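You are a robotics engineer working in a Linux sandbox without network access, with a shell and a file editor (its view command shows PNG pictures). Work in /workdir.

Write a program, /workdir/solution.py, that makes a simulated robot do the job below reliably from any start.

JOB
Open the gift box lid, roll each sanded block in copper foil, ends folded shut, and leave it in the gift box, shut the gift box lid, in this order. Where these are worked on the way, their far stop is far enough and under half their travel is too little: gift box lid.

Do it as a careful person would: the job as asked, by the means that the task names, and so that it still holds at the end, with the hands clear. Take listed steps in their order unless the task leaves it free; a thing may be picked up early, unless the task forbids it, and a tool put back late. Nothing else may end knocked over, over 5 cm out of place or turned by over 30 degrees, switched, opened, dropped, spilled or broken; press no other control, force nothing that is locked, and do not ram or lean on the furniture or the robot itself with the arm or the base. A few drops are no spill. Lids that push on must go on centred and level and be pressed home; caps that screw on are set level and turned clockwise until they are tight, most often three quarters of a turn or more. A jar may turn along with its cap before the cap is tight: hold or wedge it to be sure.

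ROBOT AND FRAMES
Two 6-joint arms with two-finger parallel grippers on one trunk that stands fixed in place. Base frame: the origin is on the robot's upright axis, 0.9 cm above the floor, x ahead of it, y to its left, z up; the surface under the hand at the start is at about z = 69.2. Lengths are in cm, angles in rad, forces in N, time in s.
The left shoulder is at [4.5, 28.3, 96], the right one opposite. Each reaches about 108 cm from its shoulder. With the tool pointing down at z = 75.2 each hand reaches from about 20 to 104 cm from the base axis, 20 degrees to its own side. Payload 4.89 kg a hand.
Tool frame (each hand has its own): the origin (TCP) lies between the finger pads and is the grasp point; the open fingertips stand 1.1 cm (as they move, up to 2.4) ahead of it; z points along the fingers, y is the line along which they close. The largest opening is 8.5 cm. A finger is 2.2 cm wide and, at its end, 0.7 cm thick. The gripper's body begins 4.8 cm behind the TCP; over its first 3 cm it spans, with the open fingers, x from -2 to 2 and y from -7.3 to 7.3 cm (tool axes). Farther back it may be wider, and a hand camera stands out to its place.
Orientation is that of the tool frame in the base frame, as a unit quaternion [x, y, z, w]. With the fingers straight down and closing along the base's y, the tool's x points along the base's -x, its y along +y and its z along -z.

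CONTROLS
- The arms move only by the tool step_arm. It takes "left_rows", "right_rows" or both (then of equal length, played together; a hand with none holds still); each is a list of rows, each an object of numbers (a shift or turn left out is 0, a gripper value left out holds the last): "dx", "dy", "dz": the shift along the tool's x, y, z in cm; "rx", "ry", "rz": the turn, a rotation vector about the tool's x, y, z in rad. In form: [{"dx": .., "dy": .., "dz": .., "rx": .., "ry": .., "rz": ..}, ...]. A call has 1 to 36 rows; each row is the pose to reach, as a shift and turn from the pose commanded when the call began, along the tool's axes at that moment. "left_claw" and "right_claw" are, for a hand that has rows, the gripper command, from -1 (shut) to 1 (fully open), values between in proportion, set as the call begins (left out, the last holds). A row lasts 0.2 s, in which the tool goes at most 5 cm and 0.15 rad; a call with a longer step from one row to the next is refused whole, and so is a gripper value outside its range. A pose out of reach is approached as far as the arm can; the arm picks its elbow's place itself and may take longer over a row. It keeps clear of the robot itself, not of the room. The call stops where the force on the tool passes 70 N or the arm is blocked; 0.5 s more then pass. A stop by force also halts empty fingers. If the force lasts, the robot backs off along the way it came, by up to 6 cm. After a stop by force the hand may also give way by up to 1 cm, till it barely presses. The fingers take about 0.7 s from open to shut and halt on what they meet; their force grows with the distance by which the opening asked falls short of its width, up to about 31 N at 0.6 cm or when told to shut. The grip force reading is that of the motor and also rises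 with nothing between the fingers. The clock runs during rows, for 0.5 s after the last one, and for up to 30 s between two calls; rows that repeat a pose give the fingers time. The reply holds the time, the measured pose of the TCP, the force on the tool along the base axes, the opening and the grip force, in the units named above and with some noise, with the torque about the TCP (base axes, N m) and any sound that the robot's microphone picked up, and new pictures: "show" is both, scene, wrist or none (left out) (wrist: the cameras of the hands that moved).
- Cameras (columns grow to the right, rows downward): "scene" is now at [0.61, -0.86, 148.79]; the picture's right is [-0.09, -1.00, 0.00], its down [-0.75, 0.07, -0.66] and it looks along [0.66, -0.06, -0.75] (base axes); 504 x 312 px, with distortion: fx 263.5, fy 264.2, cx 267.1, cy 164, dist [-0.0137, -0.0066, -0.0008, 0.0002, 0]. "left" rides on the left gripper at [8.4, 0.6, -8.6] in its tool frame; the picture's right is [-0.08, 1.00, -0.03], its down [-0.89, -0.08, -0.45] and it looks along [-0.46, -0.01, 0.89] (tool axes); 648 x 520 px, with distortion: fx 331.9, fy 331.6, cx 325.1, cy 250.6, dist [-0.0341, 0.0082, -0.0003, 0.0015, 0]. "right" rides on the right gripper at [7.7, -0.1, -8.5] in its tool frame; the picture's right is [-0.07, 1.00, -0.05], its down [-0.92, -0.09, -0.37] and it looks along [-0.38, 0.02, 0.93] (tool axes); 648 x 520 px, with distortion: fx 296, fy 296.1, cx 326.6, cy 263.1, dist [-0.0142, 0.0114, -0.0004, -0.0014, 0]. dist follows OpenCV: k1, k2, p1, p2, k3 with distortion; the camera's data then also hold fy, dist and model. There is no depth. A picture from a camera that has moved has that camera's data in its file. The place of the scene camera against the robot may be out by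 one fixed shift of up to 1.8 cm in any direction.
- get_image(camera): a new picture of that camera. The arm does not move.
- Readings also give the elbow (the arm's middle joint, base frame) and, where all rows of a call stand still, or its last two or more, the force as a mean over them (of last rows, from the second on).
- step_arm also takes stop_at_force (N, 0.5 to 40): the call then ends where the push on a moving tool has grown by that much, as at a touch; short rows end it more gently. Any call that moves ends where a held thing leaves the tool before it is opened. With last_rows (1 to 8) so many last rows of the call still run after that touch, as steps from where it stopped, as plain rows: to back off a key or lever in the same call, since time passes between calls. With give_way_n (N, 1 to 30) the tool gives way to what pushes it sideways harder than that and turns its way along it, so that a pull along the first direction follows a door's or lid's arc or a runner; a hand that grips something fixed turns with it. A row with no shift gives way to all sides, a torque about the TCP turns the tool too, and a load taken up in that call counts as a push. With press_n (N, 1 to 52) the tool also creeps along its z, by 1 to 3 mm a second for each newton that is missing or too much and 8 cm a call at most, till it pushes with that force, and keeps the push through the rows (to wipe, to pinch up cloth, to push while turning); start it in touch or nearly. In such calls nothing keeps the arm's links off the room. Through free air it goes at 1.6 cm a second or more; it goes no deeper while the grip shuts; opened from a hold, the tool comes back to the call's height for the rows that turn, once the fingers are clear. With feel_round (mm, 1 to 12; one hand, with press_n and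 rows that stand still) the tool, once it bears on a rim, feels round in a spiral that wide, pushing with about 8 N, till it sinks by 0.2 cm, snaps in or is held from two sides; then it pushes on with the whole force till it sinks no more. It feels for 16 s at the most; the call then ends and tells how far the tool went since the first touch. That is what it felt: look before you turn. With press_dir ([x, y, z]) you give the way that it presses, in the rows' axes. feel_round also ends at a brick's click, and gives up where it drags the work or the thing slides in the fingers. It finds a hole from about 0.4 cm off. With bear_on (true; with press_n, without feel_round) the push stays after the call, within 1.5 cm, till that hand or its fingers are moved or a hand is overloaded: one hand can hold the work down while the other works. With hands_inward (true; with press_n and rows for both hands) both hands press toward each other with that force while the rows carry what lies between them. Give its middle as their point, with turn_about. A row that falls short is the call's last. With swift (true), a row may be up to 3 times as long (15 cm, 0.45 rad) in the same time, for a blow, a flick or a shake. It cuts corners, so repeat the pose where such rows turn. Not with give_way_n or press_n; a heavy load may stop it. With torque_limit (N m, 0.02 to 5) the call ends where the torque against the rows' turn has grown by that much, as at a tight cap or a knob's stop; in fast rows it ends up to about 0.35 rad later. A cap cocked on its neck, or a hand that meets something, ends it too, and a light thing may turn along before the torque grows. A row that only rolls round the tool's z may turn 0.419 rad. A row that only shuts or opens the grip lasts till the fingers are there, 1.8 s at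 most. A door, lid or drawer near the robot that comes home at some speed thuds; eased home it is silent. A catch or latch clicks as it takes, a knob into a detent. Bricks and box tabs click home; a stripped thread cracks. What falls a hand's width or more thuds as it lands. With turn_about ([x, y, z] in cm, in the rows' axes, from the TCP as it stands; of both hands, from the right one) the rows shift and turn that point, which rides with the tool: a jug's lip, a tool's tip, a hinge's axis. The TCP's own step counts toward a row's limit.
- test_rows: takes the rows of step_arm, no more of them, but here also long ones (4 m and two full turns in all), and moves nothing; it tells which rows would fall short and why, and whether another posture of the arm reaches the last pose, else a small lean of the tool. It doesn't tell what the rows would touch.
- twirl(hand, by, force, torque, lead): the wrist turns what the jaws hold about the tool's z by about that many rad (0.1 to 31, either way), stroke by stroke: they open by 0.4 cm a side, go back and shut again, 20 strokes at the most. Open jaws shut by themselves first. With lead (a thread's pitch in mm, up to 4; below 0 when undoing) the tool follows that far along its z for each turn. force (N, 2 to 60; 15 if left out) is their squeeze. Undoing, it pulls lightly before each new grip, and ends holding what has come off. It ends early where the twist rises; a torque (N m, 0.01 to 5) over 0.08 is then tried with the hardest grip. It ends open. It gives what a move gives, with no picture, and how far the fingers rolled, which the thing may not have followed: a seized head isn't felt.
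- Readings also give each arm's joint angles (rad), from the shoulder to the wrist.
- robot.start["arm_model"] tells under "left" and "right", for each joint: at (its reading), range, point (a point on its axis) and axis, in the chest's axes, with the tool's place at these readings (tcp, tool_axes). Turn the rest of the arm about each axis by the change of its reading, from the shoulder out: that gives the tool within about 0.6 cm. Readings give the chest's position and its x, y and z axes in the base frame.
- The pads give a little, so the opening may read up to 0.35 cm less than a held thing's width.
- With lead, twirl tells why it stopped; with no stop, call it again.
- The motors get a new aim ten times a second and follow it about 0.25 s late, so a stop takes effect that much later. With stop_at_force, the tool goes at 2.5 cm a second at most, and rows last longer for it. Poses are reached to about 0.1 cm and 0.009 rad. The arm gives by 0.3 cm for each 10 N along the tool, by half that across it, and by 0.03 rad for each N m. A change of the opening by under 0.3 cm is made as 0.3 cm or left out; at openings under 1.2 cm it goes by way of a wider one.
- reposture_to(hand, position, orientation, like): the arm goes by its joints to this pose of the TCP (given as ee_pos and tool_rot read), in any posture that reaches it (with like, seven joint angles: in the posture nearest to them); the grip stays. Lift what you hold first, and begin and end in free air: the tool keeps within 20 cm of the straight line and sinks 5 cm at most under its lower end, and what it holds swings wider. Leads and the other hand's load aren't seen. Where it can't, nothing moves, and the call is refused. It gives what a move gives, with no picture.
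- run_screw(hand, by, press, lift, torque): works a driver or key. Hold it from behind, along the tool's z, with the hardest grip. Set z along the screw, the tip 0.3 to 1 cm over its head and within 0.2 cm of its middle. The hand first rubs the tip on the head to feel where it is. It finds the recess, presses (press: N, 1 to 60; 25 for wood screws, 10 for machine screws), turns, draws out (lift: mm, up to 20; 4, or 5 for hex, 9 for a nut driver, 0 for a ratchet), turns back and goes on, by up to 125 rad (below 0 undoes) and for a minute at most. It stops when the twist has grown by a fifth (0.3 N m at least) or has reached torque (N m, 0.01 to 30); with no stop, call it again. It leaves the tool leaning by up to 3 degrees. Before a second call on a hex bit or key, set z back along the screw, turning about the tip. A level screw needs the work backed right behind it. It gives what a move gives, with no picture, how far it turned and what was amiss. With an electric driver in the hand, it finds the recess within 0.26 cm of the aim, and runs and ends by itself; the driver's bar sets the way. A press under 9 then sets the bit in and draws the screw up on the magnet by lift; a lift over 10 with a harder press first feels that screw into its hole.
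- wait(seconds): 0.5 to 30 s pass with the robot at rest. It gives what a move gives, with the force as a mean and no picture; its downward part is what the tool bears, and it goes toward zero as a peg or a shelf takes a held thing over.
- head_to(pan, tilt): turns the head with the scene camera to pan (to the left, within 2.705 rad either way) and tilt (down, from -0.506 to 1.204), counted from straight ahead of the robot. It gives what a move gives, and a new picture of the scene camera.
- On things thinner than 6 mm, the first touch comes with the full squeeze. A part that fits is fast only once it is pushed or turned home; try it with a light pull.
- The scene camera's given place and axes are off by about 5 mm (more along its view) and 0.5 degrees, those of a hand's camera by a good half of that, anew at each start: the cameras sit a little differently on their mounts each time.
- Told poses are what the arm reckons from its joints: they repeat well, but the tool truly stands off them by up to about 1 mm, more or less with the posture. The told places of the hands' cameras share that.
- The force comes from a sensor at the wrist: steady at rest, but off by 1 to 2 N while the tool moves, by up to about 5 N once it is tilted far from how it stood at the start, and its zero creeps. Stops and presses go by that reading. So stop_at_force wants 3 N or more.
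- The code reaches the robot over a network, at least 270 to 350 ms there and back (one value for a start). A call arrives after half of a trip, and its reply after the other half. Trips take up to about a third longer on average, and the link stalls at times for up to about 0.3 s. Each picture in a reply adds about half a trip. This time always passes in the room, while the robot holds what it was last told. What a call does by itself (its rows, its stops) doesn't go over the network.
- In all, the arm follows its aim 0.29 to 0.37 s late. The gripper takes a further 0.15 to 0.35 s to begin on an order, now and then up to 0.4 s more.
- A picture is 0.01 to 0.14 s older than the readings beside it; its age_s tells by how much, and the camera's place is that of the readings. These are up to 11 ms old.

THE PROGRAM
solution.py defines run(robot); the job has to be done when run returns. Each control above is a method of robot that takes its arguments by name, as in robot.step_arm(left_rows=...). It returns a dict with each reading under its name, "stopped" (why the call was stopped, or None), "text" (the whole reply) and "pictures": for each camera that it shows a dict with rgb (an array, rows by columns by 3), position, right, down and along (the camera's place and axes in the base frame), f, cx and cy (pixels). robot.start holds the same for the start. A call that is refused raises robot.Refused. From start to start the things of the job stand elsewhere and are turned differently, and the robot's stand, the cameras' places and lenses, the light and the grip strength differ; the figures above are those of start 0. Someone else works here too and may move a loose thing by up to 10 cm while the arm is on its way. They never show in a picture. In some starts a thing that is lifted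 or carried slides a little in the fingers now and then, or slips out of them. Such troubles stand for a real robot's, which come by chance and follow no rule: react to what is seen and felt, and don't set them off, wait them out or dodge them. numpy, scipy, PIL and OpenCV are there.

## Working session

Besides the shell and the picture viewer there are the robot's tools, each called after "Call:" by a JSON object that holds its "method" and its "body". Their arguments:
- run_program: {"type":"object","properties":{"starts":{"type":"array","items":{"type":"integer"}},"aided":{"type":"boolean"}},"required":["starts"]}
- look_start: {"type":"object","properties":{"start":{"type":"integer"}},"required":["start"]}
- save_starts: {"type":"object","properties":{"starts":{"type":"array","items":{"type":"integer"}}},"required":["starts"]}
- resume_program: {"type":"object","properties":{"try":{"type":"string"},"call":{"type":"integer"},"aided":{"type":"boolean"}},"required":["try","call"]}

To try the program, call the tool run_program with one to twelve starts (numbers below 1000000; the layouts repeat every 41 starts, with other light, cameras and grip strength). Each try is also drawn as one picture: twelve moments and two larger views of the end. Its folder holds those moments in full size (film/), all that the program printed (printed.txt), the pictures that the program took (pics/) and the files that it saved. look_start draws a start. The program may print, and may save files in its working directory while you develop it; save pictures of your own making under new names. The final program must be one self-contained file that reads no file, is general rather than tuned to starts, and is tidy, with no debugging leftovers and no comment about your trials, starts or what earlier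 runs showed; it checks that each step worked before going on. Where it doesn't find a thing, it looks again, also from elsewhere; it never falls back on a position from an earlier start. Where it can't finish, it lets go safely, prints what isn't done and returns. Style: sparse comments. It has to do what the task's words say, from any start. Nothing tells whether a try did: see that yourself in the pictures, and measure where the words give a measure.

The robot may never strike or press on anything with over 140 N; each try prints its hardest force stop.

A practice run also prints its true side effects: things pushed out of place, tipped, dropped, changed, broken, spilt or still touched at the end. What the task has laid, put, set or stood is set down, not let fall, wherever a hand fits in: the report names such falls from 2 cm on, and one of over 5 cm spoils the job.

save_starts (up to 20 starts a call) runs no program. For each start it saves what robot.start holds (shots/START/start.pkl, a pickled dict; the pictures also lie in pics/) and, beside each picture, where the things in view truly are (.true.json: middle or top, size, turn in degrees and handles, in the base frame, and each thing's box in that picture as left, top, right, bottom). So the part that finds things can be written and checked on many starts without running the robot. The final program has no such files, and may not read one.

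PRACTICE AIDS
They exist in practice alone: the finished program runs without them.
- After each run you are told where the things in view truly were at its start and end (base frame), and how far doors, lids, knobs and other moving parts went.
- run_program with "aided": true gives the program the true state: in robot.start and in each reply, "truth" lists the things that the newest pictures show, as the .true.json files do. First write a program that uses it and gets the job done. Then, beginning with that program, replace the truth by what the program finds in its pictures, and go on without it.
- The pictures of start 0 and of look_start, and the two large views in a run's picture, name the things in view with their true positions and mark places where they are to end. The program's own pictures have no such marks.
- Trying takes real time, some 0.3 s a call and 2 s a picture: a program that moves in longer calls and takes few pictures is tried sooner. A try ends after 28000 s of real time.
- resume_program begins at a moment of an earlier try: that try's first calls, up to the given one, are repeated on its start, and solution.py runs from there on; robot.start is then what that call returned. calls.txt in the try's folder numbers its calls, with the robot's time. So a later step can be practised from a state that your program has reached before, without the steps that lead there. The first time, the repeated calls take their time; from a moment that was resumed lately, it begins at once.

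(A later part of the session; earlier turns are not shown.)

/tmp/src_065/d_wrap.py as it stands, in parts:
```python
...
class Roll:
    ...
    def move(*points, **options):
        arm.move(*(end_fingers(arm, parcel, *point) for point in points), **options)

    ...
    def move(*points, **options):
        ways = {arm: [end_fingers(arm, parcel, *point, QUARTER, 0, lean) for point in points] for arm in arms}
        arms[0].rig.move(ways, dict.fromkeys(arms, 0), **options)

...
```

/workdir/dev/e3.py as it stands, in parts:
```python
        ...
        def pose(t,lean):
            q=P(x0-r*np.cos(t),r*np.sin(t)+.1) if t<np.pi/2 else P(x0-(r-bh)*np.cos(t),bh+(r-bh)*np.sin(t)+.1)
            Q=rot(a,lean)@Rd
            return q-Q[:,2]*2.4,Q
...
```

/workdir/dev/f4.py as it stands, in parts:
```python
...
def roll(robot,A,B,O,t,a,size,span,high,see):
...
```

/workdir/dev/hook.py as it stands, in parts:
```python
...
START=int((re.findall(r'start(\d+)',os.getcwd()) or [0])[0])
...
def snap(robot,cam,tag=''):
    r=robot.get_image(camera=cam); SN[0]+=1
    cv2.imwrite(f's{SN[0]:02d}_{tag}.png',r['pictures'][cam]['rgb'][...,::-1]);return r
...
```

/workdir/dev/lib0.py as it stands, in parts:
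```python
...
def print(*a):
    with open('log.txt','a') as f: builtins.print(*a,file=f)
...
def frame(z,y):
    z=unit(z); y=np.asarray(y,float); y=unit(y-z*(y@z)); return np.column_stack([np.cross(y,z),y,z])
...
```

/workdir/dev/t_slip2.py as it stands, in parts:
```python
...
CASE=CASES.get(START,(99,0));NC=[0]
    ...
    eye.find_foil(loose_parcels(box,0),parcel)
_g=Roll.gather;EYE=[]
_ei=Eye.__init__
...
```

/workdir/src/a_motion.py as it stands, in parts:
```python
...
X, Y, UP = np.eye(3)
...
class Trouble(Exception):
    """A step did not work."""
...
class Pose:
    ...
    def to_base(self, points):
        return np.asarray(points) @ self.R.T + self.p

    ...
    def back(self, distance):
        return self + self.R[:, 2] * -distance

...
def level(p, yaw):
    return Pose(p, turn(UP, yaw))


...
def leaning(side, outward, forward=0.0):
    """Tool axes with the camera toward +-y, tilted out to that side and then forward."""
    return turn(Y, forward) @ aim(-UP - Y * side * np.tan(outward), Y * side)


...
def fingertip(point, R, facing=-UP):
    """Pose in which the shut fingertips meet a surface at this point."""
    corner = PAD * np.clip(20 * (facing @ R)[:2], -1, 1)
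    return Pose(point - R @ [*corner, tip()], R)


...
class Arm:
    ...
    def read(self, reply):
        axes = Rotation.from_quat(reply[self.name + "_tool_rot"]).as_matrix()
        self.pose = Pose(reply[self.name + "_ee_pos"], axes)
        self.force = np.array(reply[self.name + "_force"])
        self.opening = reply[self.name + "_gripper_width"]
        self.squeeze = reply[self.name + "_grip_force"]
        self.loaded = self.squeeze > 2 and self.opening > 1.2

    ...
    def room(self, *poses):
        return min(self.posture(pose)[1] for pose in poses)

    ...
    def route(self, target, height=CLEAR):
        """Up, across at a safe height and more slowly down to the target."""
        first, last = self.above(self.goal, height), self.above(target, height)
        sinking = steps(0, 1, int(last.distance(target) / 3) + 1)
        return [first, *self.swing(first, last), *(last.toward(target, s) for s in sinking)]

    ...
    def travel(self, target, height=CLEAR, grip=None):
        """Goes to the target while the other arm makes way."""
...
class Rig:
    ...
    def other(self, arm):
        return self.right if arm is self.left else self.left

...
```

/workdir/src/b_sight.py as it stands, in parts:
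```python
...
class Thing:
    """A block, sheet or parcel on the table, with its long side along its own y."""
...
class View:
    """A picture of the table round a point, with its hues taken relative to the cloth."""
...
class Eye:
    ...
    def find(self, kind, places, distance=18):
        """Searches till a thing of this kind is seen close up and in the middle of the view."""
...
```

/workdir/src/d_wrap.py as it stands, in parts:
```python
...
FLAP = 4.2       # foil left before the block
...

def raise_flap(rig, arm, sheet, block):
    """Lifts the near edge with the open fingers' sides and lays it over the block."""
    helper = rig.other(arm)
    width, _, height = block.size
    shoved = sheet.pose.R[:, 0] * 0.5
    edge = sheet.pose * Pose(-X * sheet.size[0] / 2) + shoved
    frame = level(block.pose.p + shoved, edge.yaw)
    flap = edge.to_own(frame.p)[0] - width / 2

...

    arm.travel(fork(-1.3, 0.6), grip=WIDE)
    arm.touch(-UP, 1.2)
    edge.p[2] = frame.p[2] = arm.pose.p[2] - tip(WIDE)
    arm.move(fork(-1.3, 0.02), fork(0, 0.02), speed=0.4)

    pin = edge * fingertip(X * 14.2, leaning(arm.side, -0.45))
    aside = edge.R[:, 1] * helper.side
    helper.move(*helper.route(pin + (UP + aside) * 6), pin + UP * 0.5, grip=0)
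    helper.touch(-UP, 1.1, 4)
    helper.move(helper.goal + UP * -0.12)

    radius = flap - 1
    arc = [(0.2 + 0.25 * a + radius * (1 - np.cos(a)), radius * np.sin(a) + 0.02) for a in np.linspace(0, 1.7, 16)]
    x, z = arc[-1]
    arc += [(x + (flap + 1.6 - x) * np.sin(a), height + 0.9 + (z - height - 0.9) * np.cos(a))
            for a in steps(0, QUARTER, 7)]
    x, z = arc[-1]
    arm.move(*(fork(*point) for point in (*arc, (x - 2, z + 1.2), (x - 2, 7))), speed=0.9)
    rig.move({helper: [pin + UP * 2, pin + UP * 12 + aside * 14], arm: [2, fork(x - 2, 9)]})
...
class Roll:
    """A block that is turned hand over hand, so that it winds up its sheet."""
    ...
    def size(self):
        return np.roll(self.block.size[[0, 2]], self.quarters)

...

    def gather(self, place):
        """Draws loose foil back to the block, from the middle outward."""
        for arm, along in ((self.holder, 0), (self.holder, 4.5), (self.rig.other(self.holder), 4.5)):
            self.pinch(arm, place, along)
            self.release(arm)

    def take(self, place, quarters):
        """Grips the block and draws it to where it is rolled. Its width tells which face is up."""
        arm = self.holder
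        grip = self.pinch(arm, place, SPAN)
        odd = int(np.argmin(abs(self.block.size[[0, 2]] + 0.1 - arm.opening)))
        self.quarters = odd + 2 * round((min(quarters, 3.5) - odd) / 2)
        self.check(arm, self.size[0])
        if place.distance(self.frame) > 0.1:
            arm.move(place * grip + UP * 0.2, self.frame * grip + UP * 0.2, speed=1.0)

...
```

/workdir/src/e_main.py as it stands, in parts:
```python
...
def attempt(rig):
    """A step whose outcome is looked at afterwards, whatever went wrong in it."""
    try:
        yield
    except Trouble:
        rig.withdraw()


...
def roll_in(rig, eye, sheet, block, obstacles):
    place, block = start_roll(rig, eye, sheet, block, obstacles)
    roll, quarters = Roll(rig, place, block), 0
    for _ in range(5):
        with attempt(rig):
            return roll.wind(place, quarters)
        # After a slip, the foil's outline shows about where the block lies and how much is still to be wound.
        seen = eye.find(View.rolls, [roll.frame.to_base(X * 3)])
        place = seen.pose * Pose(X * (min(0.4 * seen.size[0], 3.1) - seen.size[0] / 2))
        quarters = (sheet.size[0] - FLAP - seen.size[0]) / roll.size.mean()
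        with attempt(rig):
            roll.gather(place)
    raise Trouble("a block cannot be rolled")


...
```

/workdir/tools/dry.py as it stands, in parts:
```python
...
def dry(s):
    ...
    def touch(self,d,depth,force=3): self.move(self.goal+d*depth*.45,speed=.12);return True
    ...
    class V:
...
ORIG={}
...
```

```bash
cd /workdir && python3 - <<'E'
p='src/d_wrap.py';s=open(p).read()
old=s[s.index('    def gather(self, place):'):s.index('    def take(self, place, quarters):')]
new='''    def reseat(self, foil):
        """Pushes the block back into the fold of its sheet, while the other hand pins the sheet's far edge."""
        arm, helper, edge = self.holder, self.rig.other(self.holder), foil.size[0] / 2
        strokes = [[foil.pose * fingertip(np.array([x, 0, 0.3]), leaning(arm.side, 0, lean))
                    for x in (min(edge, 8 - edge), 3.6 - edge)] for lean in (0.8, 0.55, 0.3, 0)]
        first, last = max(strokes, key=lambda stroke: min(arm.room(*stroke, stroke[0] + UP * 4), 0.5))
        pin = foil.pose * fingertip(np.array([edge - 2, 6 * helper.side, 0]), leaning(helper.side, 0.6))
        arm.travel(first + UP * 3, 9, grip=0)
        helper.move(*helper.route(pin.back(8), 9), pin + UP * 0.5, grip=0)
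        helper.touch(-UP, 1.1, 4)
        helper.move(helper.goal + UP * -0.12)
        arm.move(first, last, speed=0.5, stop_at_force=8)
        self.rig.move({arm: [first, first + UP * 4], helper: [pin + UP * 2, pin.back(12)]}, speed=2.5)

'''+old
open(p,'w').write(s.replace(old,new))
p='src/e_main.py';s=open(p).read()
old=s[s.index('        # After a slip'):s.index('    raise Trouble("a block cannot be rolled")')]
new='''        # After a slip, the foil's outline shows where the block belongs and how much is still to be wound.
        seen = eye.find(View.rolls, [roll.frame.to_base(X * 3)])
        place = seen.pose * Pose(X * (1.8 - seen.size[0] / 2))
        quarters = (sheet.size[0] - FLAP - seen.size[0]) / roll.size.mean()
        if quarters < 2.4:
            with attempt(rig):
                roll.reseat(seen)
'''
open(p,'w').write(s.replace(old,new))
s=open('dev/t_slip2.py').read()
s=s[:s.index('_g=Roll.gather')]+'''_g=Roll.reseat;EYE=[]
_ei=Eye.__init__
def _e(s,rig): _ei(s,rig);EYE.append(s)
Eye.__init__=_e
def reseat(s,foil):
    _g(s,foil);place=foil.pose*Pose(X*(1.8-foil.size[0]/2))
    EYE[0].find(View.rolls,[foil.pose.p])
    if START>40: s.gather(place)
Roll.reseat=reseat
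_h=Roll.hand_over
def hand_over(s,*a):
    _h(s,*a)
    if NC[0]>CASE[0]: snap(s.rig.robot,s.rig.other(s.holder).name,'ho')
Roll.hand_over=hand_over
'''
open('dev/t_slip3.py','w').write(s)
E
cat tools/dry.py; cat tools/off.py
```

```text
# kinematic dry run of the whole job on saved layouts
import sys;sys.path.insert(0,'/workdir/tools')
import off,collections
from off import *
HAND=np.array([(8.7,0,-10,3.2),(0,0,-11,3.8),(0,0,-16,4.5),(0,0,-22,6),(0,0,-27,6),*[(0,s*y,z,r) for s in(1,-1) for y,z,r in((4.6,.3,1.1),(5.3,-3,1.6),(5.5,-6.5,2))]]);BOXV=np.array([[(-7.2,-10.1,0),(7,10.1,4.7)],[(7,-10.1,3),(21,10.1,6)],[(20,-7,3),(21,7,7.4)]])
def dry(s):
    rig0,box0,sheets,blocks=scene(s);W=types.SimpleNamespace(box=box0,state=SHUT,n=0,folded=False);low=collections.defaultdict(lambda:99);T=collections.Counter();info=[]
    F=level((sheets[0].pose.p+sheets[1].pose.p)/2,sheets[0].pose.yaw)
    def step(self,parts,grips,options):
        f=sys._getframe(1)
        while f.f_code.co_name in('step','move','both','touch','press','ease_off','<lambda>','travel','squeeze','let_go','clasp'): f=f.f_back
        T[f.f_code.co_name]+=len(next(iter(parts.values())))*.2+1.1
        for arm,part in parts.items():
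            low[f.f_code.co_name]=min(low[f.f_code.co_name],arm.room(*part));arm.goal=part[-1];arm.pose=arm.goal+Y*arm.side*.6
            if grips.get(arm) is not None: arm.grip=arm.opening=grips[arm];arm.loaded=False
            if W.state==OPEN and f.f_code.co_name not in('lower_lid','set_down'):
                for p in part:
                    q=W.box.to_own(p.to_base(HAND[:,:3]-np.outer(np.sign(HAND[:,1])*np.interp(HAND[:,2],(-6.5,-3,.3),(.9,3.6,4.2)),Y)*(1-arm.grip/8.5)))
                    d=min((np.linalg.norm(np.maximum(np.maximum(lo-q,q-hi),0),axis=1)-HAND[:,3]).min() for lo,hi in BOXV)
                    k='box_'+f.f_code.co_name;low[k]=min(low[k],d-1)
    def clasp(a,w): a.move(grip=w);a.loaded=True
    Arm.clasp=clasp
    Rig.step=step;off.holds=lambda a,w:True
    def touch(self,d,depth,force=3): self.move(self.goal+d*depth*.45,speed=.12);return True
    Arm.touch=touch
    class V:
        glare=0
        def __init__(s,pic,point,shift=0):s.point=point;s.camera=Pose(point+UP*27)
        def table_top(s):return F.to_base([(-14,-36,0),(67,-36,0),(67,38,0),(-14,38,0)])[:,:2]
        def bluish_places(s,t):return [W.box.p]
        def sheets(s):return list(sheets)
        def blocks(s):return list(blocks)
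        def parcels(s):return []
        wood=0
        def sample(s,a,b):return np.zeros(1)+.05
        def boxes(s):return [Box(W.box,W.state,s)]
        def covered(s,t):return W.n*.15 if isinstance(t,Box) else float(t.size[2]>1)
    off.View=V;Eye.picture=lambda s,c:T.update({"pic":.6})
    def patch(name,after):
        f=ORIG.setdefault(name,getattr(off,name))
        def g(*a): r=f(*a);after(*a);return r
        setattr(off,name,g)
    patch('carry_box',lambda r,b,p:(setattr(W,'box',p),info.append(f'carry{np.round(b.p[:2])}{b.yaw:.1f}>{np.round(p.p[:2])}{p.yaw:.1f}')));patch('open_lid',lambda *a:setattr(W,'state',OPEN));patch('lower_lid',lambda *a:setattr(W,'state',SHUT))
    def moved(r,t,g):
        if t in blocks:t.pose=g;W.b=t
        else:W.n+=1;blocks.remove(W.b)
    patch('transfer',moved)
    def slid(r,t,g):info.append(f'slide{np.linalg.norm(t.pose.p-g.p):.0f}');t.pose=g;W.b.pose=seat(t)
    patch('slide_sheet',slid)
    ft=ORIG.setdefault('ft',Eye.feel_table);Eye.feel_table=lambda e,sh:(ft(e,sh),setattr(e.rig,'table',rig0.table))
    off.log=print
    run(types.SimpleNamespace(start=rig0.robot.start))
    bad={k:round(float(v),1) for k,v in low.items() if v<0}
    if bad or 1<len(sys.argv)<45: print(s,np.round(F.p[:2]),round(F.yaw,2),int(sum(T.values())),*info,bad,flush=True)
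    return T
ORIG={}
A=[dry(int(s)) for s in sys.argv[1:] or range(41)]
print({k:int(v/len(A)) for k,v in sum(A,collections.Counter()).items()})
import sys,pickle,glob,types
sys.path.insert(0,'/workdir/tools')
from plotlay import things
exec(''.join(open(f).read() for f in sorted(glob.glob('/workdir/src/*.py'))+['/workdir/dev/hook.py']))
def scene(s):
    st=pickle.load(open(f'/workdir/shots/{s}/start.pkl','rb'));st['truth']=things(s)
    rig=Rig(types.SimpleNamespace(start=st));box=true_box(st);rig.table=box.p[2]
    return rig,box,true_sheets(st,rig.table),true_blocks(st,rig.table)
_scene=scene
def scene(s):
    if s<10000: return _scene(s)
    g=np.random.default_rng(s);i,j=g.integers(41,size=2)
    mid=lambda S:level((S[0].pose.p+S[1].pose.p)/2,S[0].pose.yaw)
    _,box,S,B=_scene(i);rig,_,S2,_=_scene(j)
    T=mid(S2)*level((*g.normal(0,2,2),0),g.normal(0,.05))*mid(S).inverse()
    for t in S+B: t.pose=T*t.pose
    return rig,T*box*level((0,0,0),g.uniform(0,6.28)),S,B
```

```bash
cd /workdir && sed -i 's/for lean in (0.8, 0.55, 0.3, 0)\]/for lean in (0.65, 0.45, 0.25, 0)]/' src/d_wrap.py && python3 - <<'E'
s=open('tools/dry.py').read()
s=s.replace("    off.log=print\n","""    import os
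    if os.environ.get('SLIP'):
        tt=ORIG.setdefault('tt',Roll.turn_to)
        def turn_to(r,q):
            if getattr(W,'r',0) is not r: W.r=r;raise Trouble('slip')
            tt(r,q)
        Roll.turn_to=turn_to
        V.rolls=lambda s:[Thing(W.r.frame*level((3.5,0,0),float(os.environ['SLIP'])),(9.5,21,.6))]
    off.log=lambda *a:'slip' in a or print(*a)
""")
open('tools/dry.py','w').write(s)
E
nproc; (SLIP=0.4 python3 tools/dry.py $(seq 0 2 40) 2>&1 | sed 's/carry.*{/{/' | cut -c1-200 > /tmp/d1) & (SLIP=-0.5 python3 tools/dry.py $(seq 1 2 40) 2>&1 | sed 's/carry.*{/{/'| cut -c1-200 > /tmp/d2); wait; cat /tmp/d1 /tmp/d2
```

```text
2
0 [55. -2.] -0.14 781 {'box_reseat': -2.1}
2 [54. 13.] 0.2 773 slide10 {'box_reseat': -2.7, 'box_hand_over': -0.9}
4 [58. -0.] 0.04 769 {}
6 [63.  6.] -0.59 838 {}
8 [55. 10.] 0.05 814 {}
10 [50. 16.] 0.25 794 {'box_reseat': -0.8}
12 [53.  8.] 0.14 792 {'box_reseat': -2.0}
14 [55. -6.] -0.18 804 {'box_reseat': -0.8}
16 [36.  2.] 0.12 819 {'box_reseat': -2.9}
18 [64.  4.] -0.18 786 {}
20 [50.  9.] 0.04 795 {'box_reseat': -1.4}
22 [58.  3.] 0.14 777 {}
24 [40.  4.] -0.17 822 {'box_reseat': -2.9, 'box_hand_over': -0.3}
26 [57. 16.] -0.2 784 slide12 {}
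28 [65. -2.] -0.09 796 {}
30 [66. -3.] -0.09 789 {}
32 [65.  4.] 0.15 778 {}
34 [66. -6.] -0.04 801 {}
36 [52. -0.] 0.01 775 {}
38 [65. -5.] -0.01 811 {'lower_lid': -0.2}
40 [56. 17.] 0.18 774 slide14 {'box_reseat': -1.5, 'box_hand_over': -0.8}
{'pic': 29, 'feel_table': 9, 'look': 134, 'carry_box': 19, 'open_lid': 17, 'undo_catch': 32, 'lay_down': 19, 'pick_up': 44, 'set_down': 39, 'raise_flap': 52, 'pinch': 30, 'withdraw': 17, 'reseat': 34,
1 [54.  5.] -0.1 793 {}
3 [61. -6.] 0.04 828 {}
5 [66. 19.] 0.15 817 {}
7 [63.  5.] -0.01 784 {}
9 [56. 11.] 0.18 803 {'box_reseat': -3.0}
11 [ 66. -10.] 0.95 845 {'box_reseat': -0.6}
13 [68.  5.] -0.61 847 {}
15 [52. -4.] -0.11 803 {'box_reseat': -1.3}
17 [61.  4.] -0.09 784 {'box_reseat': -1.3}
19 [63.  6.] 0.14 827 {'box_reseat': -0.6}
21 [67. -1.] -0.04 809 {}
23 [54. -0.] -0.02 771 {'box_reseat': -1.1}
25 [63.  4.] 0.16 796 {'box_reseat': -0.4}
27 [55.  8.] 0.08 798 {}
29 [ 66. -20.] -0.23 808 {}
31 [53. -0.] 0.04 786 {'box_reseat': -1.3}
33 [55. -3.] -0.24 815 {}
35 [34.  3.] 0.16 817 {'box_reseat': -2.8, 'box_hand_over': -0.6}
37 [59. 12.] 0.19 828 {}
39 [62.  6.] -0.07 791 {'box_reseat': -0.8}
{'pic': 29, 'feel_table': 9, 'look': 134, 'carry_box': 31, 'open_lid': 17, 'undo_catch': 32, 'lay_down': 19, 'pick_up': 43, 'set_down': 40, 'raise_flap': 52, 'pinch': 30, 'withdraw': 17, 'reseat': 34,
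```

```bash
cd /workdir && sed -i "s/k='box_'+f.f_code.co_name;/k='box_'+f.f_code.co_name+('' if f.f_code.co_name!='reseat' else str(arm is W.r.holder)+str(f.f_lineno));/" tools/dry.py && (SLIP=0.4 python3 tools/dry.py 2 12 16 24 2>&1 | sed 's/carry.*{/{/' | cut -c1-300 > /tmp/d1) & (sleep 1; SLIP=-0.5 python3 /workdir/tools/dry.py 9 35 15 2>&1 | sed 's/carry.*{/{/'| cut -c1-300 > /tmp/d2); wait; cat /tmp/d1 /tmp/d2; cat /workdir/src/*.py | grep -n -A14 'def reseat'
```

```text
2 [54. 13.] 0.2 773 slide10 {'box_reseatFalse1120': -0.2, 'box_reseatFalse1121': -0.4, 'box_reseatFalse1122': -0.4, 'box_reseatTrue1123': -2.7, 'box_reseatTrue1124': -2.7, 'box_hand_over': -0.9}
12 [53.  8.] 0.14 792 {'box_reseatFalse1120': -1.4, 'box_reseatFalse1121': -1.7, 'box_reseatFalse1122': -1.8, 'box_reseatTrue1123': -2.0, 'box_reseatTrue1124': -2.0, 'box_reseatFalse1124': -0.3}
16 [36.  2.] 0.12 819 {'box_reseatFalse1120': -2.3, 'box_reseatFalse1121': -2.8, 'box_reseatFalse1122': -2.9, 'box_reseatTrue1123': -1.4, 'box_reseatTrue1124': -1.4, 'box_reseatFalse1124': -0.9}
24 [40.  4.] -0.17 822 {'box_reseatFalse1120': -2.3, 'box_reseatFalse1121': -2.8, 'box_reseatFalse1122': -2.9, 'box_reseatTrue1123': -2.7, 'box_reseatTrue1124': -2.7, 'box_reseatFalse1124': -0.8, 'box_hand_over': -0.3}
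{'pic': 30, 'feel_table': 9, 'look': 138, 'open_lid': 17, 'undo_catch': 32, 'lay_down': 19, 'pick_up': 43, 'set_down': 39, 'raise_flap': 53, 'pinch': 30, 'withdraw': 17, 'reseat': 34, 'take': 3, 'hand_over': 37, 'turn_to': 4, 'release': 4, 'shut_end': 46, 'fold_end': 156, 'bare_end': 16, 'slide_shee
9 [56. 11.] 0.18 803 {'box_reseatFalse1120': -2.4, 'box_reseatFalse1121': -2.8, 'box_reseatFalse1122': -3.0, 'box_reseatTrue1123': -0.6, 'box_reseatTrue1124': -0.6, 'box_reseatFalse1124': -0.9}
35 [34.  3.] 0.16 817 {'box_reseatFalse1120': -2.3, 'box_reseatFalse1121': -2.7, 'box_reseatFalse1122': -2.8, 'box_reseatFalse1124': -0.8, 'box_hand_over': -0.6}
15 [52. -4.] -0.11 803 {'box_reseatFalse1120': -1.0, 'box_reseatFalse1121': -1.2, 'box_reseatFalse1122': -1.3}
{'pic': 30, 'feel_table': 9, 'look': 140, 'carry_box': 15, 'open_lid': 17, 'undo_catch': 32, 'lay_down': 19, 'pick_up': 44, 'set_down': 41, 'raise_flap': 52, 'pinch': 30, 'withdraw': 17, 'reseat': 34, 'take': 4, 'hand_over': 37, 'turn_to': 4, 'release': 4, 'shut_end': 46, 'fold_end': 156, 'bare_end'
1112:    def reseat(self, foil):
1113-        """Pushes the block back into the fold of its sheet, while the other hand pins the sheet's far edge."""
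1114-        arm, helper, edge = self.holder, self.rig.other(self.holder), foil.size[0] / 2
1115-        strokes = [[foil.pose * fingertip(np.array([x, 0, 0.3]), leaning(arm.side, 0, lean))
1116-                    for x in (min(edge, 8 - edge), 3.6 - edge)] for lean in (0.65, 0.45, 0.25, 0)]
1117-        first, last = max(strokes, key=lambda stroke: min(arm.room(*stroke, stroke[0] + UP * 4), 0.5))
1118-        pin = foil.pose * fingertip(np.array([edge - 2, 6 * helper.side, 0]), leaning(helper.side, 0.6))
1119-        arm.travel(first + UP * 3, 9, grip=0)
1120-        helper.move(*helper.route(pin.back(8), 9), pin + UP * 0.5, grip=0)
1121-        helper.touch(-UP, 1.1, 4)
1122-        helper.move(helper.goal + UP * -0.12)
1123-        arm.move(first, last, speed=0.5, stop_at_force=8)
1124-        self.rig.move({arm: [first, first + UP * 4], helper: [pin + UP * 2, pin.back(12)]}, speed=2.5)
1125-
1126-    def gather(self, place):
```

```bash
cd /workdir && python3 - <<'E'
p='src/d_wrap.py';s=open(p).read()
old=s[s.index('        strokes = [[foil.pose'):s.index('    def gather(self, place):')]
new='''        pushes = [[foil.pose * fingertip(np.array([x - edge, 0, 0.3]), leaning(arm.side, 0, lean)) for x in (7, 3.7)]
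                  for lean in (0.5, 0.25, 0)]
        first, last = max(pushes, key=lambda push: min(arm.room(*push, push[0].back(4)), 0.5))
        spot = foil.pose.to_base((edge - 2, 6 * helper.side, 0))
        pin = fingertip(spot, self.frame.R @ leaning(helper.side, 0.45))
        arm.travel(first.back(4), 9, grip=0)
        hold_down(helper, pin, pin.back(8))
        arm.move(first, last, speed=0.5, stop_at_force=8)
        self.rig.move({arm: [first, first.back(4)], helper: [pin + UP * 2, pin.back(12)]}, speed=2.5)

'''
s=s.replace(old,new)
s=s.replace('''    helper.move(*helper.route(pin + (UP + aside) * 6), pin + UP * 0.5, grip=0)
    helper.touch(-UP, 1.1, 4)
    helper.move(helper.goal + UP * -0.12)
''','''    hold_down(helper, pin, pin + (UP + aside) * 6)
''')
s=s.replace('''def raise_flap(''','''def hold_down(arm, pose, before):
    arm.move(*arm.route(before), pose + UP * 0.5, grip=0)
    arm.touch(-UP, 1.1, 4)
    arm.move(arm.goal + UP * -0.12)


def raise_flap(''')
open(p,'w').write(s)
E
(SLIP=0.4 python3 tools/dry.py 2 12 16 24 30 2>&1 | sed 's/carry.*{/{/' | cut -c1-300 > /tmp/d1) & (sleep 1; SLIP=-0.5 python3 /workdir/tools/dry.py 9 35 15 21 29 2>&1 | sed 's/carry.*{/{/'| cut -c1-300 > /tmp/d2); wait; cat /tmp/d1 /tmp/d2; tools/build.sh dev/hook.py dev/spy.py dev/t_slip3.py
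```

```text
2 [54. 13.] 0.2 770 slide10 {'box_reseatTrue1126': -1.0, 'box_reseatTrue1127': -1.0, 'box_hand_over': -0.9}
12 [53.  8.] 0.14 791 {'box_reseatTrue1126': -0.1, 'box_reseatTrue1127': -0.1}
16 [36.  2.] 0.12 818 {}
24 [40.  4.] -0.17 821 {'box_reseatTrue1126': -1.0, 'box_reseatTrue1127': -1.0, 'box_hand_over': -0.3}
30 [66. -3.] -0.09 788 {}
{'pic': 30, 'feel_table': 9, 'look': 136, 'open_lid': 17, 'undo_catch': 32, 'lay_down': 19, 'pick_up': 43, 'set_down': 38, 'raise_flap': 33, 'hold_down': 34, 'pinch': 28, 'withdraw': 17, 'reseat': 20, 'take': 4, 'hand_over': 37, 'turn_to': 4, 'release': 4, 'shut_end': 46, 'fold_end': 156, 'bare_end'
9 [56. 11.] 0.18 802 {}
35 [34.  3.] 0.16 816 {'box_hand_over': -0.6}
15 [52. -4.] -0.11 800 {}
21 [67. -1.] -0.04 808 {}
29 [ 66. -20.] -0.23 807 {}
{'pic': 30, 'feel_table': 9, 'look': 136, 'carry_box': 23, 'open_lid': 17, 'undo_catch': 32, 'lay_down': 19, 'pick_up': 45, 'set_down': 41, 'raise_flap': 32, 'hold_down': 33, 'pinch': 29, 'withdraw': 17, 'reseat': 20, 'take': 6, 'hand_over': 37, 'turn_to': 5, 'release': 4, 'shut_end': 46, 'fold_end'
```

Call:
{"method": "run_program", "body": {"starts": [9,36,12,2,33,24,50,77,53,43,74,65], "aided": true}}

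```text
start 9: the program ran to its end; ended at 304 s after 110 calls; force stops 0; side effects: none; picture: runs/082_start9/film.png
truly, at the start (base frame, cm): gift box lid middle [75.5, 20.4, 75.9], turned to -0.0 degrees (shut 0.0, open 175.0); gift box top [75.6, 20.4, 70.8], turned -68.0 degrees; copper foil sheet middle [54.2, 21.9, 70.6], its own corners [[44.2, 29.7, 70.8], [47.6, 11.0, 70.8], [64.3, 14.1, 70.8], [60.9, 32.8, 70.8]], 100% lying open; copper foil sheet middle [58.4, -0.7, 70.6], its own corners [[48.3, 7.1, 70.8], [51.7, -11.6, 70.8], [68.4, -8.6, 70.8], [65.0, 10.1, 70.8]], 100% lying open; sanded block middle [53.8, 35.5, 71.5], turned -3.0 degrees; sanded block middle [77.7, -3.5, 71.5], turned 34.0 degrees; gift box middle [75.4, 20.3, 72.9], turned -68.0 degrees
truly, at the end (base frame, cm): gift box lid middle [75.5, 20.4, 75.9], turned to -0.0 degrees (shut 0.0, open 175.0); gift box top [75.6, 20.4, 70.8], turned -90.0 degrees; copper foil sheet middle [54.2, 21.9, 70.6], its own corners [[44.2, 29.7, 70.8], [47.6, 11.0, 70.8], [64.3, 14.1, 70.8], [60.9, 32.8, 70.8]], 100% lying open; copper foil sheet middle [56.8, -1.1, 71.7], its own corners [[53.5, 3.7, 73.9], [60.8, -0.6, 70.6], [60.2, -9.8, 70.6], [52.6, 5.5, 74.1]], 31% lying open; sanded block middle [53.8, 35.5, 71.5], turned -3.0 degrees; sanded block middle [56.1, -1.2, 71.8], turned -75.0 degrees; gift box middle [75.4, 20.4, 72.9], turned -90.0 degrees
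truly, parts that move: gift box lid turns from 0 (shut) to 175 (open) degrees: -0 at the start, -0 to -0 on the way, -0 at the end

start 36: the program ran to its end; ended at 287 s after 107 calls; force stops 0; side effects: none; picture: runs/082_start36/film.png
truly, at the start (base frame, cm): gift box lid middle [74.5, 7.4, 75.8], turned to -0.0 degrees (shut 0.0, open 175.0); gift box top [74.6, 7.3, 70.7], turned -115.0 degrees; copper foil sheet middle [51.4, 11.0, 70.4], its own corners [[42.7, 20.4, 70.7], [43.1, 1.4, 70.7], [60.0, 1.6, 70.7], [59.7, 20.6, 70.7]], 100% lying open; copper foil sheet middle [51.8, -12.0, 70.4], its own corners [[43.2, -2.6, 70.7], [43.5, -21.6, 70.7], [60.4, -21.4, 70.7], [60.1, -2.4, 70.7]], 100% lying open; sanded block middle [60.2, 28.1, 71.2], turned 154.0 degrees; sanded block middle [74.4, -24.6, 71.2], turned 32.0 degrees
truly, at the end (base frame, cm): gift box lid middle [74.6, 7.4, 75.8], turned to -0.0 degrees (shut 0.0, open 175.0); gift box top [74.7, 7.4, 70.7], turned -90.0 degrees; copper foil sheet middle [51.4, 11.0, 70.4], its own corners [[42.8, 20.4, 70.7], [43.1, 1.4, 70.7], [60.0, 1.6, 70.7], [59.7, 20.6, 70.7]], 100% lying open; copper foil sheet middle [49.1, -12.0, 71.6], its own corners [[50.2, -3.4, 72.2], [50.2, -17.4, 72.5], [47.4, -22.3, 71.0], [48.6, -4.0, 70.4]], 27% lying open; sanded block middle [60.2, 28.1, 71.2], turned 154.0 degrees; sanded block middle [49.4, -11.8, 71.5], turned -89.0 degrees; gift box middle [74.5, 7.4, 72.7], turned -90.0 degrees
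truly, parts that move: gift box lid turns from 0 (shut) to 175 (open) degrees: -0 at the start, -0 to -0 on the way, -0 at the end

start 12: the program ran to its end; ended at 300 s after 107 calls; force stops 0; side effects: none; picture: runs/082_start12/film.png
truly, at the start (base frame, cm): gift box lid middle [72.8, 9.7, 75.7], turned to -0.0 degrees (shut 0.0, open 175.0); gift box top [72.9, 9.6, 70.7], turned -96.0 degrees; copper foil sheet middle [51.3, 19.0, 70.4], its own corners [[41.6, 27.2, 70.7], [44.2, 8.4, 70.7], [61.0, 10.7, 70.7], [58.4, 29.5, 70.7]], 100% lying open; copper foil sheet middle [54.4, -3.8, 70.4], its own corners [[44.8, 4.5, 70.7], [47.3, -14.4, 70.7], [64.1, -12.1, 70.7], [61.6, 6.7, 70.7]], 100% lying open; sanded block middle [58.2, 38.9, 71.3], turned -159.0 degrees; sanded block middle [76.4, -12.3, 71.3], turned -163.0 degrees
truly, at the end (base frame, cm): gift box lid middle [74.8, 9.7, 75.7], turned to -0.0 degrees (shut 0.0, open 175.0); gift box top [74.9, 9.7, 70.7], turned -96.0 degrees; copper foil sheet middle [51.3, 19.0, 70.4], its own corners [[41.6, 27.2, 70.7], [44.2, 8.4, 70.7], [61.0, 10.7, 70.7], [58.4, 29.5, 70.7]], 100% lying open; copper foil sheet middle [52.5, -4.3, 71.4], its own corners [[51.5, 3.0, 72.3], [52.1, -12.8, 71.5], [51.9, -14.4, 70.5], [48.8, 3.4, 70.5]], 31% lying open; sanded block middle [58.2, 38.9, 71.3], turned -159.0 degrees; sanded block middle [52.3, -4.3, 71.5], turned -80.0 degrees; gift box middle [74.7, 9.7, 72.7], turned -96.0 degrees
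truly, parts that move: gift box lid turns from 0 (shut) to 175 (open) degrees: -0 at the start, -0 to -0 on the way, -0 at the end

start 2: the program ran to its end; ended at 251 s after 91 calls; force stops 0; side effects: none; picture: runs/082_start2/film.png
truly, at the start (base frame, cm): gift box lid middle [70.9, 21.3, 75.9], turned to -0.0 degrees (shut 0.0, open 175.0); gift box top [71.0, 21.3, 70.8], turned -85.0 degrees; copper foil sheet middle [51.2, 23.8, 70.6], its own corners [[41.0, 31.4, 70.8], [44.9, 12.8, 70.8], [61.5, 16.2, 70.8], [57.6, 34.8, 70.8]], 100% lying open; copper foil sheet middle [55.9, 1.3, 70.6], its own corners [[45.7, 8.9, 70.8], [49.5, -9.7, 70.8], [66.2, -6.3, 70.8], [62.3, 12.3, 70.8]], 100% lying open; sanded block middle [65.4, 43.2, 71.4], turned -91.0 degrees; sanded block middle [72.4, -8.8, 71.4], turned -176.0 degrees
truly, at the end (base frame, cm): gift box lid middle [70.9, 21.3, 75.9], turned to -0.0 degrees (shut 0.0, open 175.0); gift box top [71.0, 21.3, 70.8], turned -85.0 degrees; copper foil sheet middle [51.2, 23.8, 70.6], its own corners [[41.0, 31.4, 70.8], [44.9, 12.8, 70.8], [61.5, 16.2, 70.8], [57.6, 34.8, 70.8]], 100% lying open; copper foil sheet middle [54.9, 0.3, 71.4], its own corners [[52.5, 6.4, 70.6], [58.0, -7.3, 71.9], [58.5, -8.9, 70.7], [56.5, 9.9, 70.8]], 36% lying open; sanded block middle [65.4, 43.2, 71.4], turned -91.0 degrees; gift box middle [70.8, 21.3, 72.9], turned -85.0 degrees
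truly, parts that move: gift box lid turns from 0 (shut) to 175 (open) degrees: -0 at the start, -0 to -0 on the way, -0 at the end

start 33: the program ran to its end; ended at 259 s after 97 calls; force stops 0; side effects: none; picture: runs/082_start33/film.png
truly, at the start (base frame, cm): gift box lid middle [77.2, -18.9, 75.7], turned to -0.0 degrees (shut 0.0, open 175.0); gift box top [77.2, -18.9, 70.6], turned 110.0 degrees; copper foil sheet middle [57.4, 7.7, 70.4], its own corners [[51.5, 19.0, 70.6], [46.9, 0.5, 70.6], [63.4, -3.5, 70.6], [67.9, 15.0, 70.6]], 100% lying open; copper foil sheet middle [52.0, -14.6, 70.4], its own corners [[46.0, -3.4, 70.6], [41.5, -21.8, 70.6], [58.0, -25.9, 70.6], [62.5, -7.4, 70.6]], 100% lying open; sanded block middle [81.8, 7.0, 71.2], turned 54.0 degrees; sanded block middle [68.6, -33.0, 71.2], turned -37.0 degrees
truly, at the end (base frame, cm): gift box lid middle [77.3, -17.0, 75.7], turned to -0.0 degrees (shut 0.0, open 175.0); gift box top [77.2, -17.0, 70.6], turned 90.0 degrees; copper foil sheet middle [56.3, 7.6, 71.6], its own corners [[58.4, 13.5, 71.1], [55.7, -0.8, 72.1], [55.5, -1.8, 70.4], [59.9, 16.6, 70.8]], 37% lying open; copper foil sheet middle [52.0, -14.6, 70.4], its own corners [[46.0, -3.4, 70.6], [41.5, -21.8, 70.6], [58.0, -25.9, 70.6], [62.5, -7.4, 70.6]], 100% lying open; sanded block middle [55.0, 7.9, 71.3], turned 75.0 degrees; sanded block middle [68.6, -33.0, 71.2], turned -37.0 degrees; gift box middle [77.4, -17.0, 72.6], turned 90.0 degrees
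truly, parts that move: gift box lid turns from 0 (shut) to 175 (open) degrees: -0 at the start, -0 to -0 on the way, -0 at the end

start 24: the program ran to its end; ended at 315 s after 113 calls; force stops 0; side effects: none; picture: runs/082_start24/film.png
truly, at the start (base frame, cm): gift box lid middle [59.9, -1.8, 74.7], turned to -0.0 degrees (shut 0.0, open 175.0); gift box top [60.0, -1.8, 69.6], turned -116.0 degrees; copper foil sheet middle [41.6, 15.4, 69.3], its own corners [[34.8, 26.2, 69.6], [31.7, 7.5, 69.6], [48.4, 4.7, 69.6], [51.6, 23.4, 69.6]], 100% lying open; copper foil sheet middle [37.9, -7.2, 69.3], its own corners [[31.1, 3.5, 69.6], [28.0, -15.2, 69.6], [44.7, -18.0, 69.6], [47.8, 0.7, 69.6]], 100% lying open; sanded block middle [60.7, 23.3, 70.1], turned 102.0 degrees; sanded block middle [57.2, -24.0, 70.1], turned 38.0 degrees
truly, at the end (base frame, cm): gift box lid middle [69.9, -3.8, 74.7], turned to -0.0 degrees (shut 0.0, open 175.0); gift box top [69.9, -3.8, 69.6], turned -100.0 degrees; copper foil sheet middle [50.6, 12.5, 70.7], its own corners [[53.0, 22.0, 70.9], [51.3, 6.7, 72.1], [49.9, 1.7, 73.3], [51.9, 18.6, 69.3]], 27% lying open; copper foil sheet middle [37.9, -7.2, 69.3], its own corners [[31.1, 3.5, 69.6], [28.0, -15.2, 69.6], [44.7, -18.0, 69.6], [47.8, 0.7, 69.6]], 100% lying open; sanded block middle [57.2, -24.0, 70.1], turned 38.0 degrees; gift box middle [69.8, -3.8, 71.6], turned -100.0 degrees
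truly, parts that move: gift box lid turns from 0 (shut) to 175 (open) degrees: -0 at the start, -0 to -0 on the way, -0 at the end

start 50: the program ran to its end; ended at 359 s after 130 calls; force stops 0; side effects: none; picture: runs/082_start50/film.png
truly, at the start (base frame, cm): gift box lid middle [75.5, 20.4, 75.9], turned to -0.0 degrees (shut 0.0, open 175.0); gift box top [75.6, 20.4, 70.8], turned -68.0 degrees; copper foil sheet middle [54.2, 21.9, 70.6], its own corners [[44.2, 29.7, 70.8], [47.6, 11.0, 70.8], [64.3, 14.1, 70.8], [60.9, 32.8, 70.8]], 100% lying open; copper foil sheet middle [58.4, -0.7, 70.6], its own corners [[48.3, 7.1, 70.8], [51.7, -11.6, 70.8], [68.4, -8.6, 70.8], [65.0, 10.1, 70.8]], 100% lying open; sanded block middle [53.8, 35.5, 71.5], turned -3.0 degrees; sanded block middle [77.7, -3.5, 71.5], turned 34.0 degrees
truly, at the end (base frame, cm): gift box lid middle [75.5, 20.4, 75.9], turned to -0.0 degrees (shut 0.0, open 175.0); gift box top [75.6, 20.4, 70.8], turned -90.0 degrees; copper foil sheet middle [54.2, 21.9, 70.6], its own corners [[44.2, 29.7, 70.8], [47.6, 11.0, 70.8], [64.3, 14.1, 70.8], [60.9, 32.8, 70.8]], 100% lying open; copper foil sheet middle [56.6, -0.9, 71.7], its own corners [[54.0, 6.6, 73.3], [59.0, -6.4, 71.5], [57.3, -11.6, 72.0], [55.6, 6.7, 70.6]], 31% lying open; sanded block middle [53.8, 35.5, 71.5], turned -3.0 degrees; sanded block middle [56.0, -0.2, 71.9], turned -80.0 degrees; gift box middle [75.4, 20.4, 72.9], turned -90.0 degrees
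truly, parts that move: gift box lid turns from 0 (shut) to 175 (open) degrees: -0 at the start, -0 to -0 on the way, -0 at the end

start 77: the program ran to its end; ended at 359 s after 125 calls; force stops 0; side effects: none; picture: runs/082_start77/film.png
truly, at the start (base frame, cm): gift box lid middle [74.5, 7.4, 75.8], turned to -0.0 degrees (shut 0.0, open 175.0); gift box top [74.6, 7.3, 70.7], turned -115.0 degrees; copper foil sheet middle [51.4, 11.0, 70.4], its own corners [[42.7, 20.4, 70.7], [43.1, 1.4, 70.7], [60.0, 1.6, 70.7], [59.7, 20.6, 70.7]], 100% lying open; copper foil sheet middle [51.8, -12.0, 70.4], its own corners [[43.2, -2.6, 70.7], [43.5, -21.6, 70.7], [60.4, -21.4, 70.7], [60.1, -2.4, 70.7]], 100% lying open; sanded block middle [60.2, 28.1, 71.2], turned 154.0 degrees; sanded block middle [74.4, -24.6, 71.2], turned 32.0 degrees; gift box middle [74.4, 7.4, 72.7], turned -115.0 degrees
truly, at the end (base frame, cm): gift box lid middle [74.5, 7.4, 75.8], turned to -0.0 degrees (shut 0.0, open 175.0); copper foil sheet middle [51.4, 11.0, 70.4], its own corners [[42.8, 20.4, 70.7], [43.1, 1.4, 70.7], [60.0, 1.6, 70.7], [59.7, 20.6, 70.7]], 100% lying open; copper foil sheet middle [49.3, -11.3, 72.1], its own corners [[48.0, -2.9, 71.8], [49.6, -15.4, 73.2], [47.6, -20.9, 72.7], [48.1, -2.4, 73.2]], 28% lying open; sanded block middle [60.2, 28.1, 71.2], turned 154.0 degrees; sanded block middle [49.3, -11.2, 71.5], turned -89.0 degrees; gift box middle [74.4, 7.4, 72.7], turned -90.0 degrees
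truly, parts that move: gift box lid turns from 0 (shut) to 175 (open) degrees: -0 at the start, -0 to -0 on the way, -0 at the end

start 53: the program ran to its end; ended at 347 s after 129 calls; force stops 0; side effects: none; picture: runs/082_start53/film.png
truly, at the start (base frame, cm): gift box lid middle [72.8, 9.7, 75.7], turned to -0.0 degrees (shut 0.0, open 175.0); gift box top [72.9, 9.6, 70.7], turned -96.0 degrees; copper foil sheet middle [51.3, 19.0, 70.4], its own corners [[41.6, 27.2, 70.7], [44.2, 8.4, 70.7], [61.0, 10.7, 70.7], [58.4, 29.5, 70.7]], 100% lying open; copper foil sheet middle [54.4, -3.8, 70.4], its own corners [[44.8, 4.5, 70.7], [47.3, -14.4, 70.7], [64.1, -12.1, 70.7], [61.6, 6.7, 70.7]], 100% lying open; sanded block middle [58.2, 38.9, 71.3], turned -159.0 degrees; sanded block middle [76.4, -12.3, 71.3], turned -163.0 degrees; gift box middle [72.7, 9.7, 72.7], turned -96.0 degrees
truly, at the end (base frame, cm): gift box lid middle [74.8, 9.6, 75.7], turned to -0.0 degrees (shut 0.0, open 175.0); gift box top [74.9, 9.6, 70.7], turned -96.0 degrees; copper foil sheet middle [51.3, 19.0, 70.4], its own corners [[41.6, 27.2, 70.7], [44.2, 8.4, 70.7], [61.0, 10.7, 70.7], [58.4, 29.5, 70.7]], 100% lying open; copper foil sheet middle [52.2, -3.7, 71.3], its own corners [[49.4, 4.6, 71.8], [52.5, -7.7, 72.7], [52.8, -14.1, 70.8], [51.5, 3.4, 70.4]], 24% lying open; sanded block middle [58.2, 38.9, 71.3], turned -159.0 degrees; sanded block middle [52.0, -3.5, 71.6], turned -82.0 degrees; gift box middle [74.7, 9.6, 72.7], turned -96.0 degrees
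truly, parts that move: gift box lid turns from 0 (shut) to 175 (open) degrees: -0 at the start, -0 to -0 on the way, -0 at the end

start 43: the program ran to its end; ended at 289 s after 104 calls; force stops 0; side effects: none; picture: runs/082_start43/film.png
truly, at the start (base frame, cm): gift box lid middle [70.9, 21.3, 75.9], turned to -0.0 degrees (shut 0.0, open 175.0); gift box top [71.0, 21.3, 70.8], turned -85.0 degrees; copper foil sheet middle [51.2, 23.8, 70.6], its own corners [[41.0, 31.4, 70.8], [44.9, 12.8, 70.8], [61.5, 16.2, 70.8], [57.6, 34.8, 70.8]], 100% lying open; copper foil sheet middle [55.9, 1.3, 70.6], its own corners [[45.7, 8.9, 70.8], [49.5, -9.7, 70.8], [66.2, -6.3, 70.8], [62.3, 12.3, 70.8]], 100% lying open; sanded block middle [65.4, 43.2, 71.4], turned -91.0 degrees; sanded block middle [72.4, -8.8, 71.4], turned -176.0 degrees; gift box middle [70.8, 21.3, 72.9], turned -85.0 degrees
truly, at the end (base frame, cm): gift box lid middle [70.9, 21.3, 75.9], turned to -0.0 degrees (shut 0.0, open 175.0); gift box top [71.0, 21.3, 70.8], turned -85.0 degrees; copper foil sheet middle [51.2, 23.8, 70.6], its own corners [[41.0, 31.4, 70.8], [44.9, 12.8, 70.8], [61.5, 16.2, 70.8], [57.6, 34.8, 70.8]], 100% lying open; copper foil sheet middle [54.8, 0.4, 71.4], its own corners [[52.7, 7.1, 72.2], [53.9, -5.8, 72.2], [59.2, -8.5, 71.1], [55.8, 10.2, 71.0]], 34% lying open; sanded block middle [65.4, 43.2, 71.4], turned -91.0 degrees; sanded block middle [53.8, 0.6, 71.5], turned 101.0 degrees; gift box middle [70.8, 21.3, 72.9], turned -85.0 degrees
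truly, parts that move: gift box lid turns from 0 (shut) to 175 (open) degrees: -0 at the start, -0 to -0 on the way, -0 at the end

start 74: the program ran to its end; ended at 351 s after 128 calls; force stops 0; side effects: none; picture: runs/082_start74/film.png
truly, at the start (base frame, cm): gift box lid middle [77.2, -18.9, 75.7], turned to -0.0 degrees (shut 0.0, open 175.0); gift box top [77.2, -18.9, 70.6], turned 110.0 degrees; copper foil sheet middle [57.4, 7.7, 70.4], its own corners [[51.5, 19.0, 70.6], [46.9, 0.5, 70.6], [63.4, -3.5, 70.6], [67.9, 15.0, 70.6]], 100% lying open; copper foil sheet middle [52.0, -14.6, 70.4], its own corners [[46.0, -3.4, 70.6], [41.5, -21.8, 70.6], [58.0, -25.9, 70.6], [62.5, -7.4, 70.6]], 100% lying open; sanded block middle [81.8, 7.0, 71.2], turned 54.0 degrees; sanded block middle [68.6, -33.0, 71.2], turned -37.0 degrees; red cradle middle [65.3, -84.2, 80.4], turned -90.0 degrees
truly, at the end (base frame, cm): gift box lid middle [77.2, -16.9, 75.7], turned to -0.0 degrees (shut 0.0, open 175.0); gift box top [77.1, -16.9, 70.6], turned 90.0 degrees; copper foil sheet middle [55.8, 8.7, 71.8], its own corners [[54.8, 13.3, 73.1], [58.6, 1.2, 71.0], [54.4, 5.2, 76.5], [56.6, 17.1, 72.6]], 25% lying open; copper foil sheet middle [52.0, -14.6, 70.4], its own corners [[46.0, -3.4, 70.6], [41.5, -21.8, 70.6], [58.0, -25.9, 70.6], [62.5, -7.4, 70.6]], 100% lying open; sanded block middle [55.0, 8.4, 71.7], turned 76.0 degrees; sanded block middle [68.6, -33.0, 71.2], turned -37.0 degrees; gift box middle [77.3, -16.9, 72.6], turned 90.0 degrees
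truly, parts that move: gift box lid turns from 0 (shut) to 175 (open) degrees: -0 at the start, -0 to -0 on the way, -0 at the end

start 65: the program ran to its end; ended at 224 s after 89 calls; force stops 0; side effects: none; picture: runs/082_start65/film.png
truly, at the start (base frame, cm): gift box lid middle [59.9, -1.8, 74.7], turned to -0.0 degrees (shut 0.0, open 175.0); gift box top [60.0, -1.8, 69.6], turned -116.0 degrees; copper foil sheet middle [41.6, 15.5, 69.3], its own corners [[34.8, 26.2, 69.6], [31.7, 7.5, 69.6], [48.4, 4.7, 69.6], [51.5, 23.4, 69.6]], 100% lying open; copper foil sheet middle [37.9, -7.2, 69.3], its own corners [[31.1, 3.5, 69.6], [28.0, -15.2, 69.6], [44.7, -18.0, 69.6], [47.8, 0.7, 69.6]], 100% lying open; sanded block middle [60.7, 23.3, 70.1], turned 102.0 degrees; sanded block middle [57.3, -24.0, 70.1], turned 38.0 degrees; gift box middle [59.8, -1.7, 71.6], turned -116.0 degrees
truly, at the end (base frame, cm): gift box lid middle [67.9, -1.8, 74.7], turned to -0.0 degrees (shut 0.0, open 175.0); gift box top [68.0, -1.8, 69.6], turned -100.0 degrees; copper foil sheet middle [41.6, 15.5, 69.3], its own corners [[34.8, 26.2, 69.6], [31.7, 7.5, 69.6], [48.4, 4.7, 69.6], [51.6, 23.4, 69.6]], 100% lying open; copper foil sheet middle [41.8, -4.0, 70.5], its own corners [[46.9, 2.9, 70.8], [35.3, -11.3, 71.0], [43.2, -15.4, 69.6], [52.3, 1.3, 69.6]], 68% lying open; sanded block middle [60.7, 23.3, 70.1], turned 102.0 degrees; sanded block middle [43.2, -3.9, 70.2], turned -119.0 degrees
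truly, parts that move: gift box lid turns from 0 (shut) to 175 (open) degrees: -0 at the start, -0 to -0 on the way, -0 at the end
```

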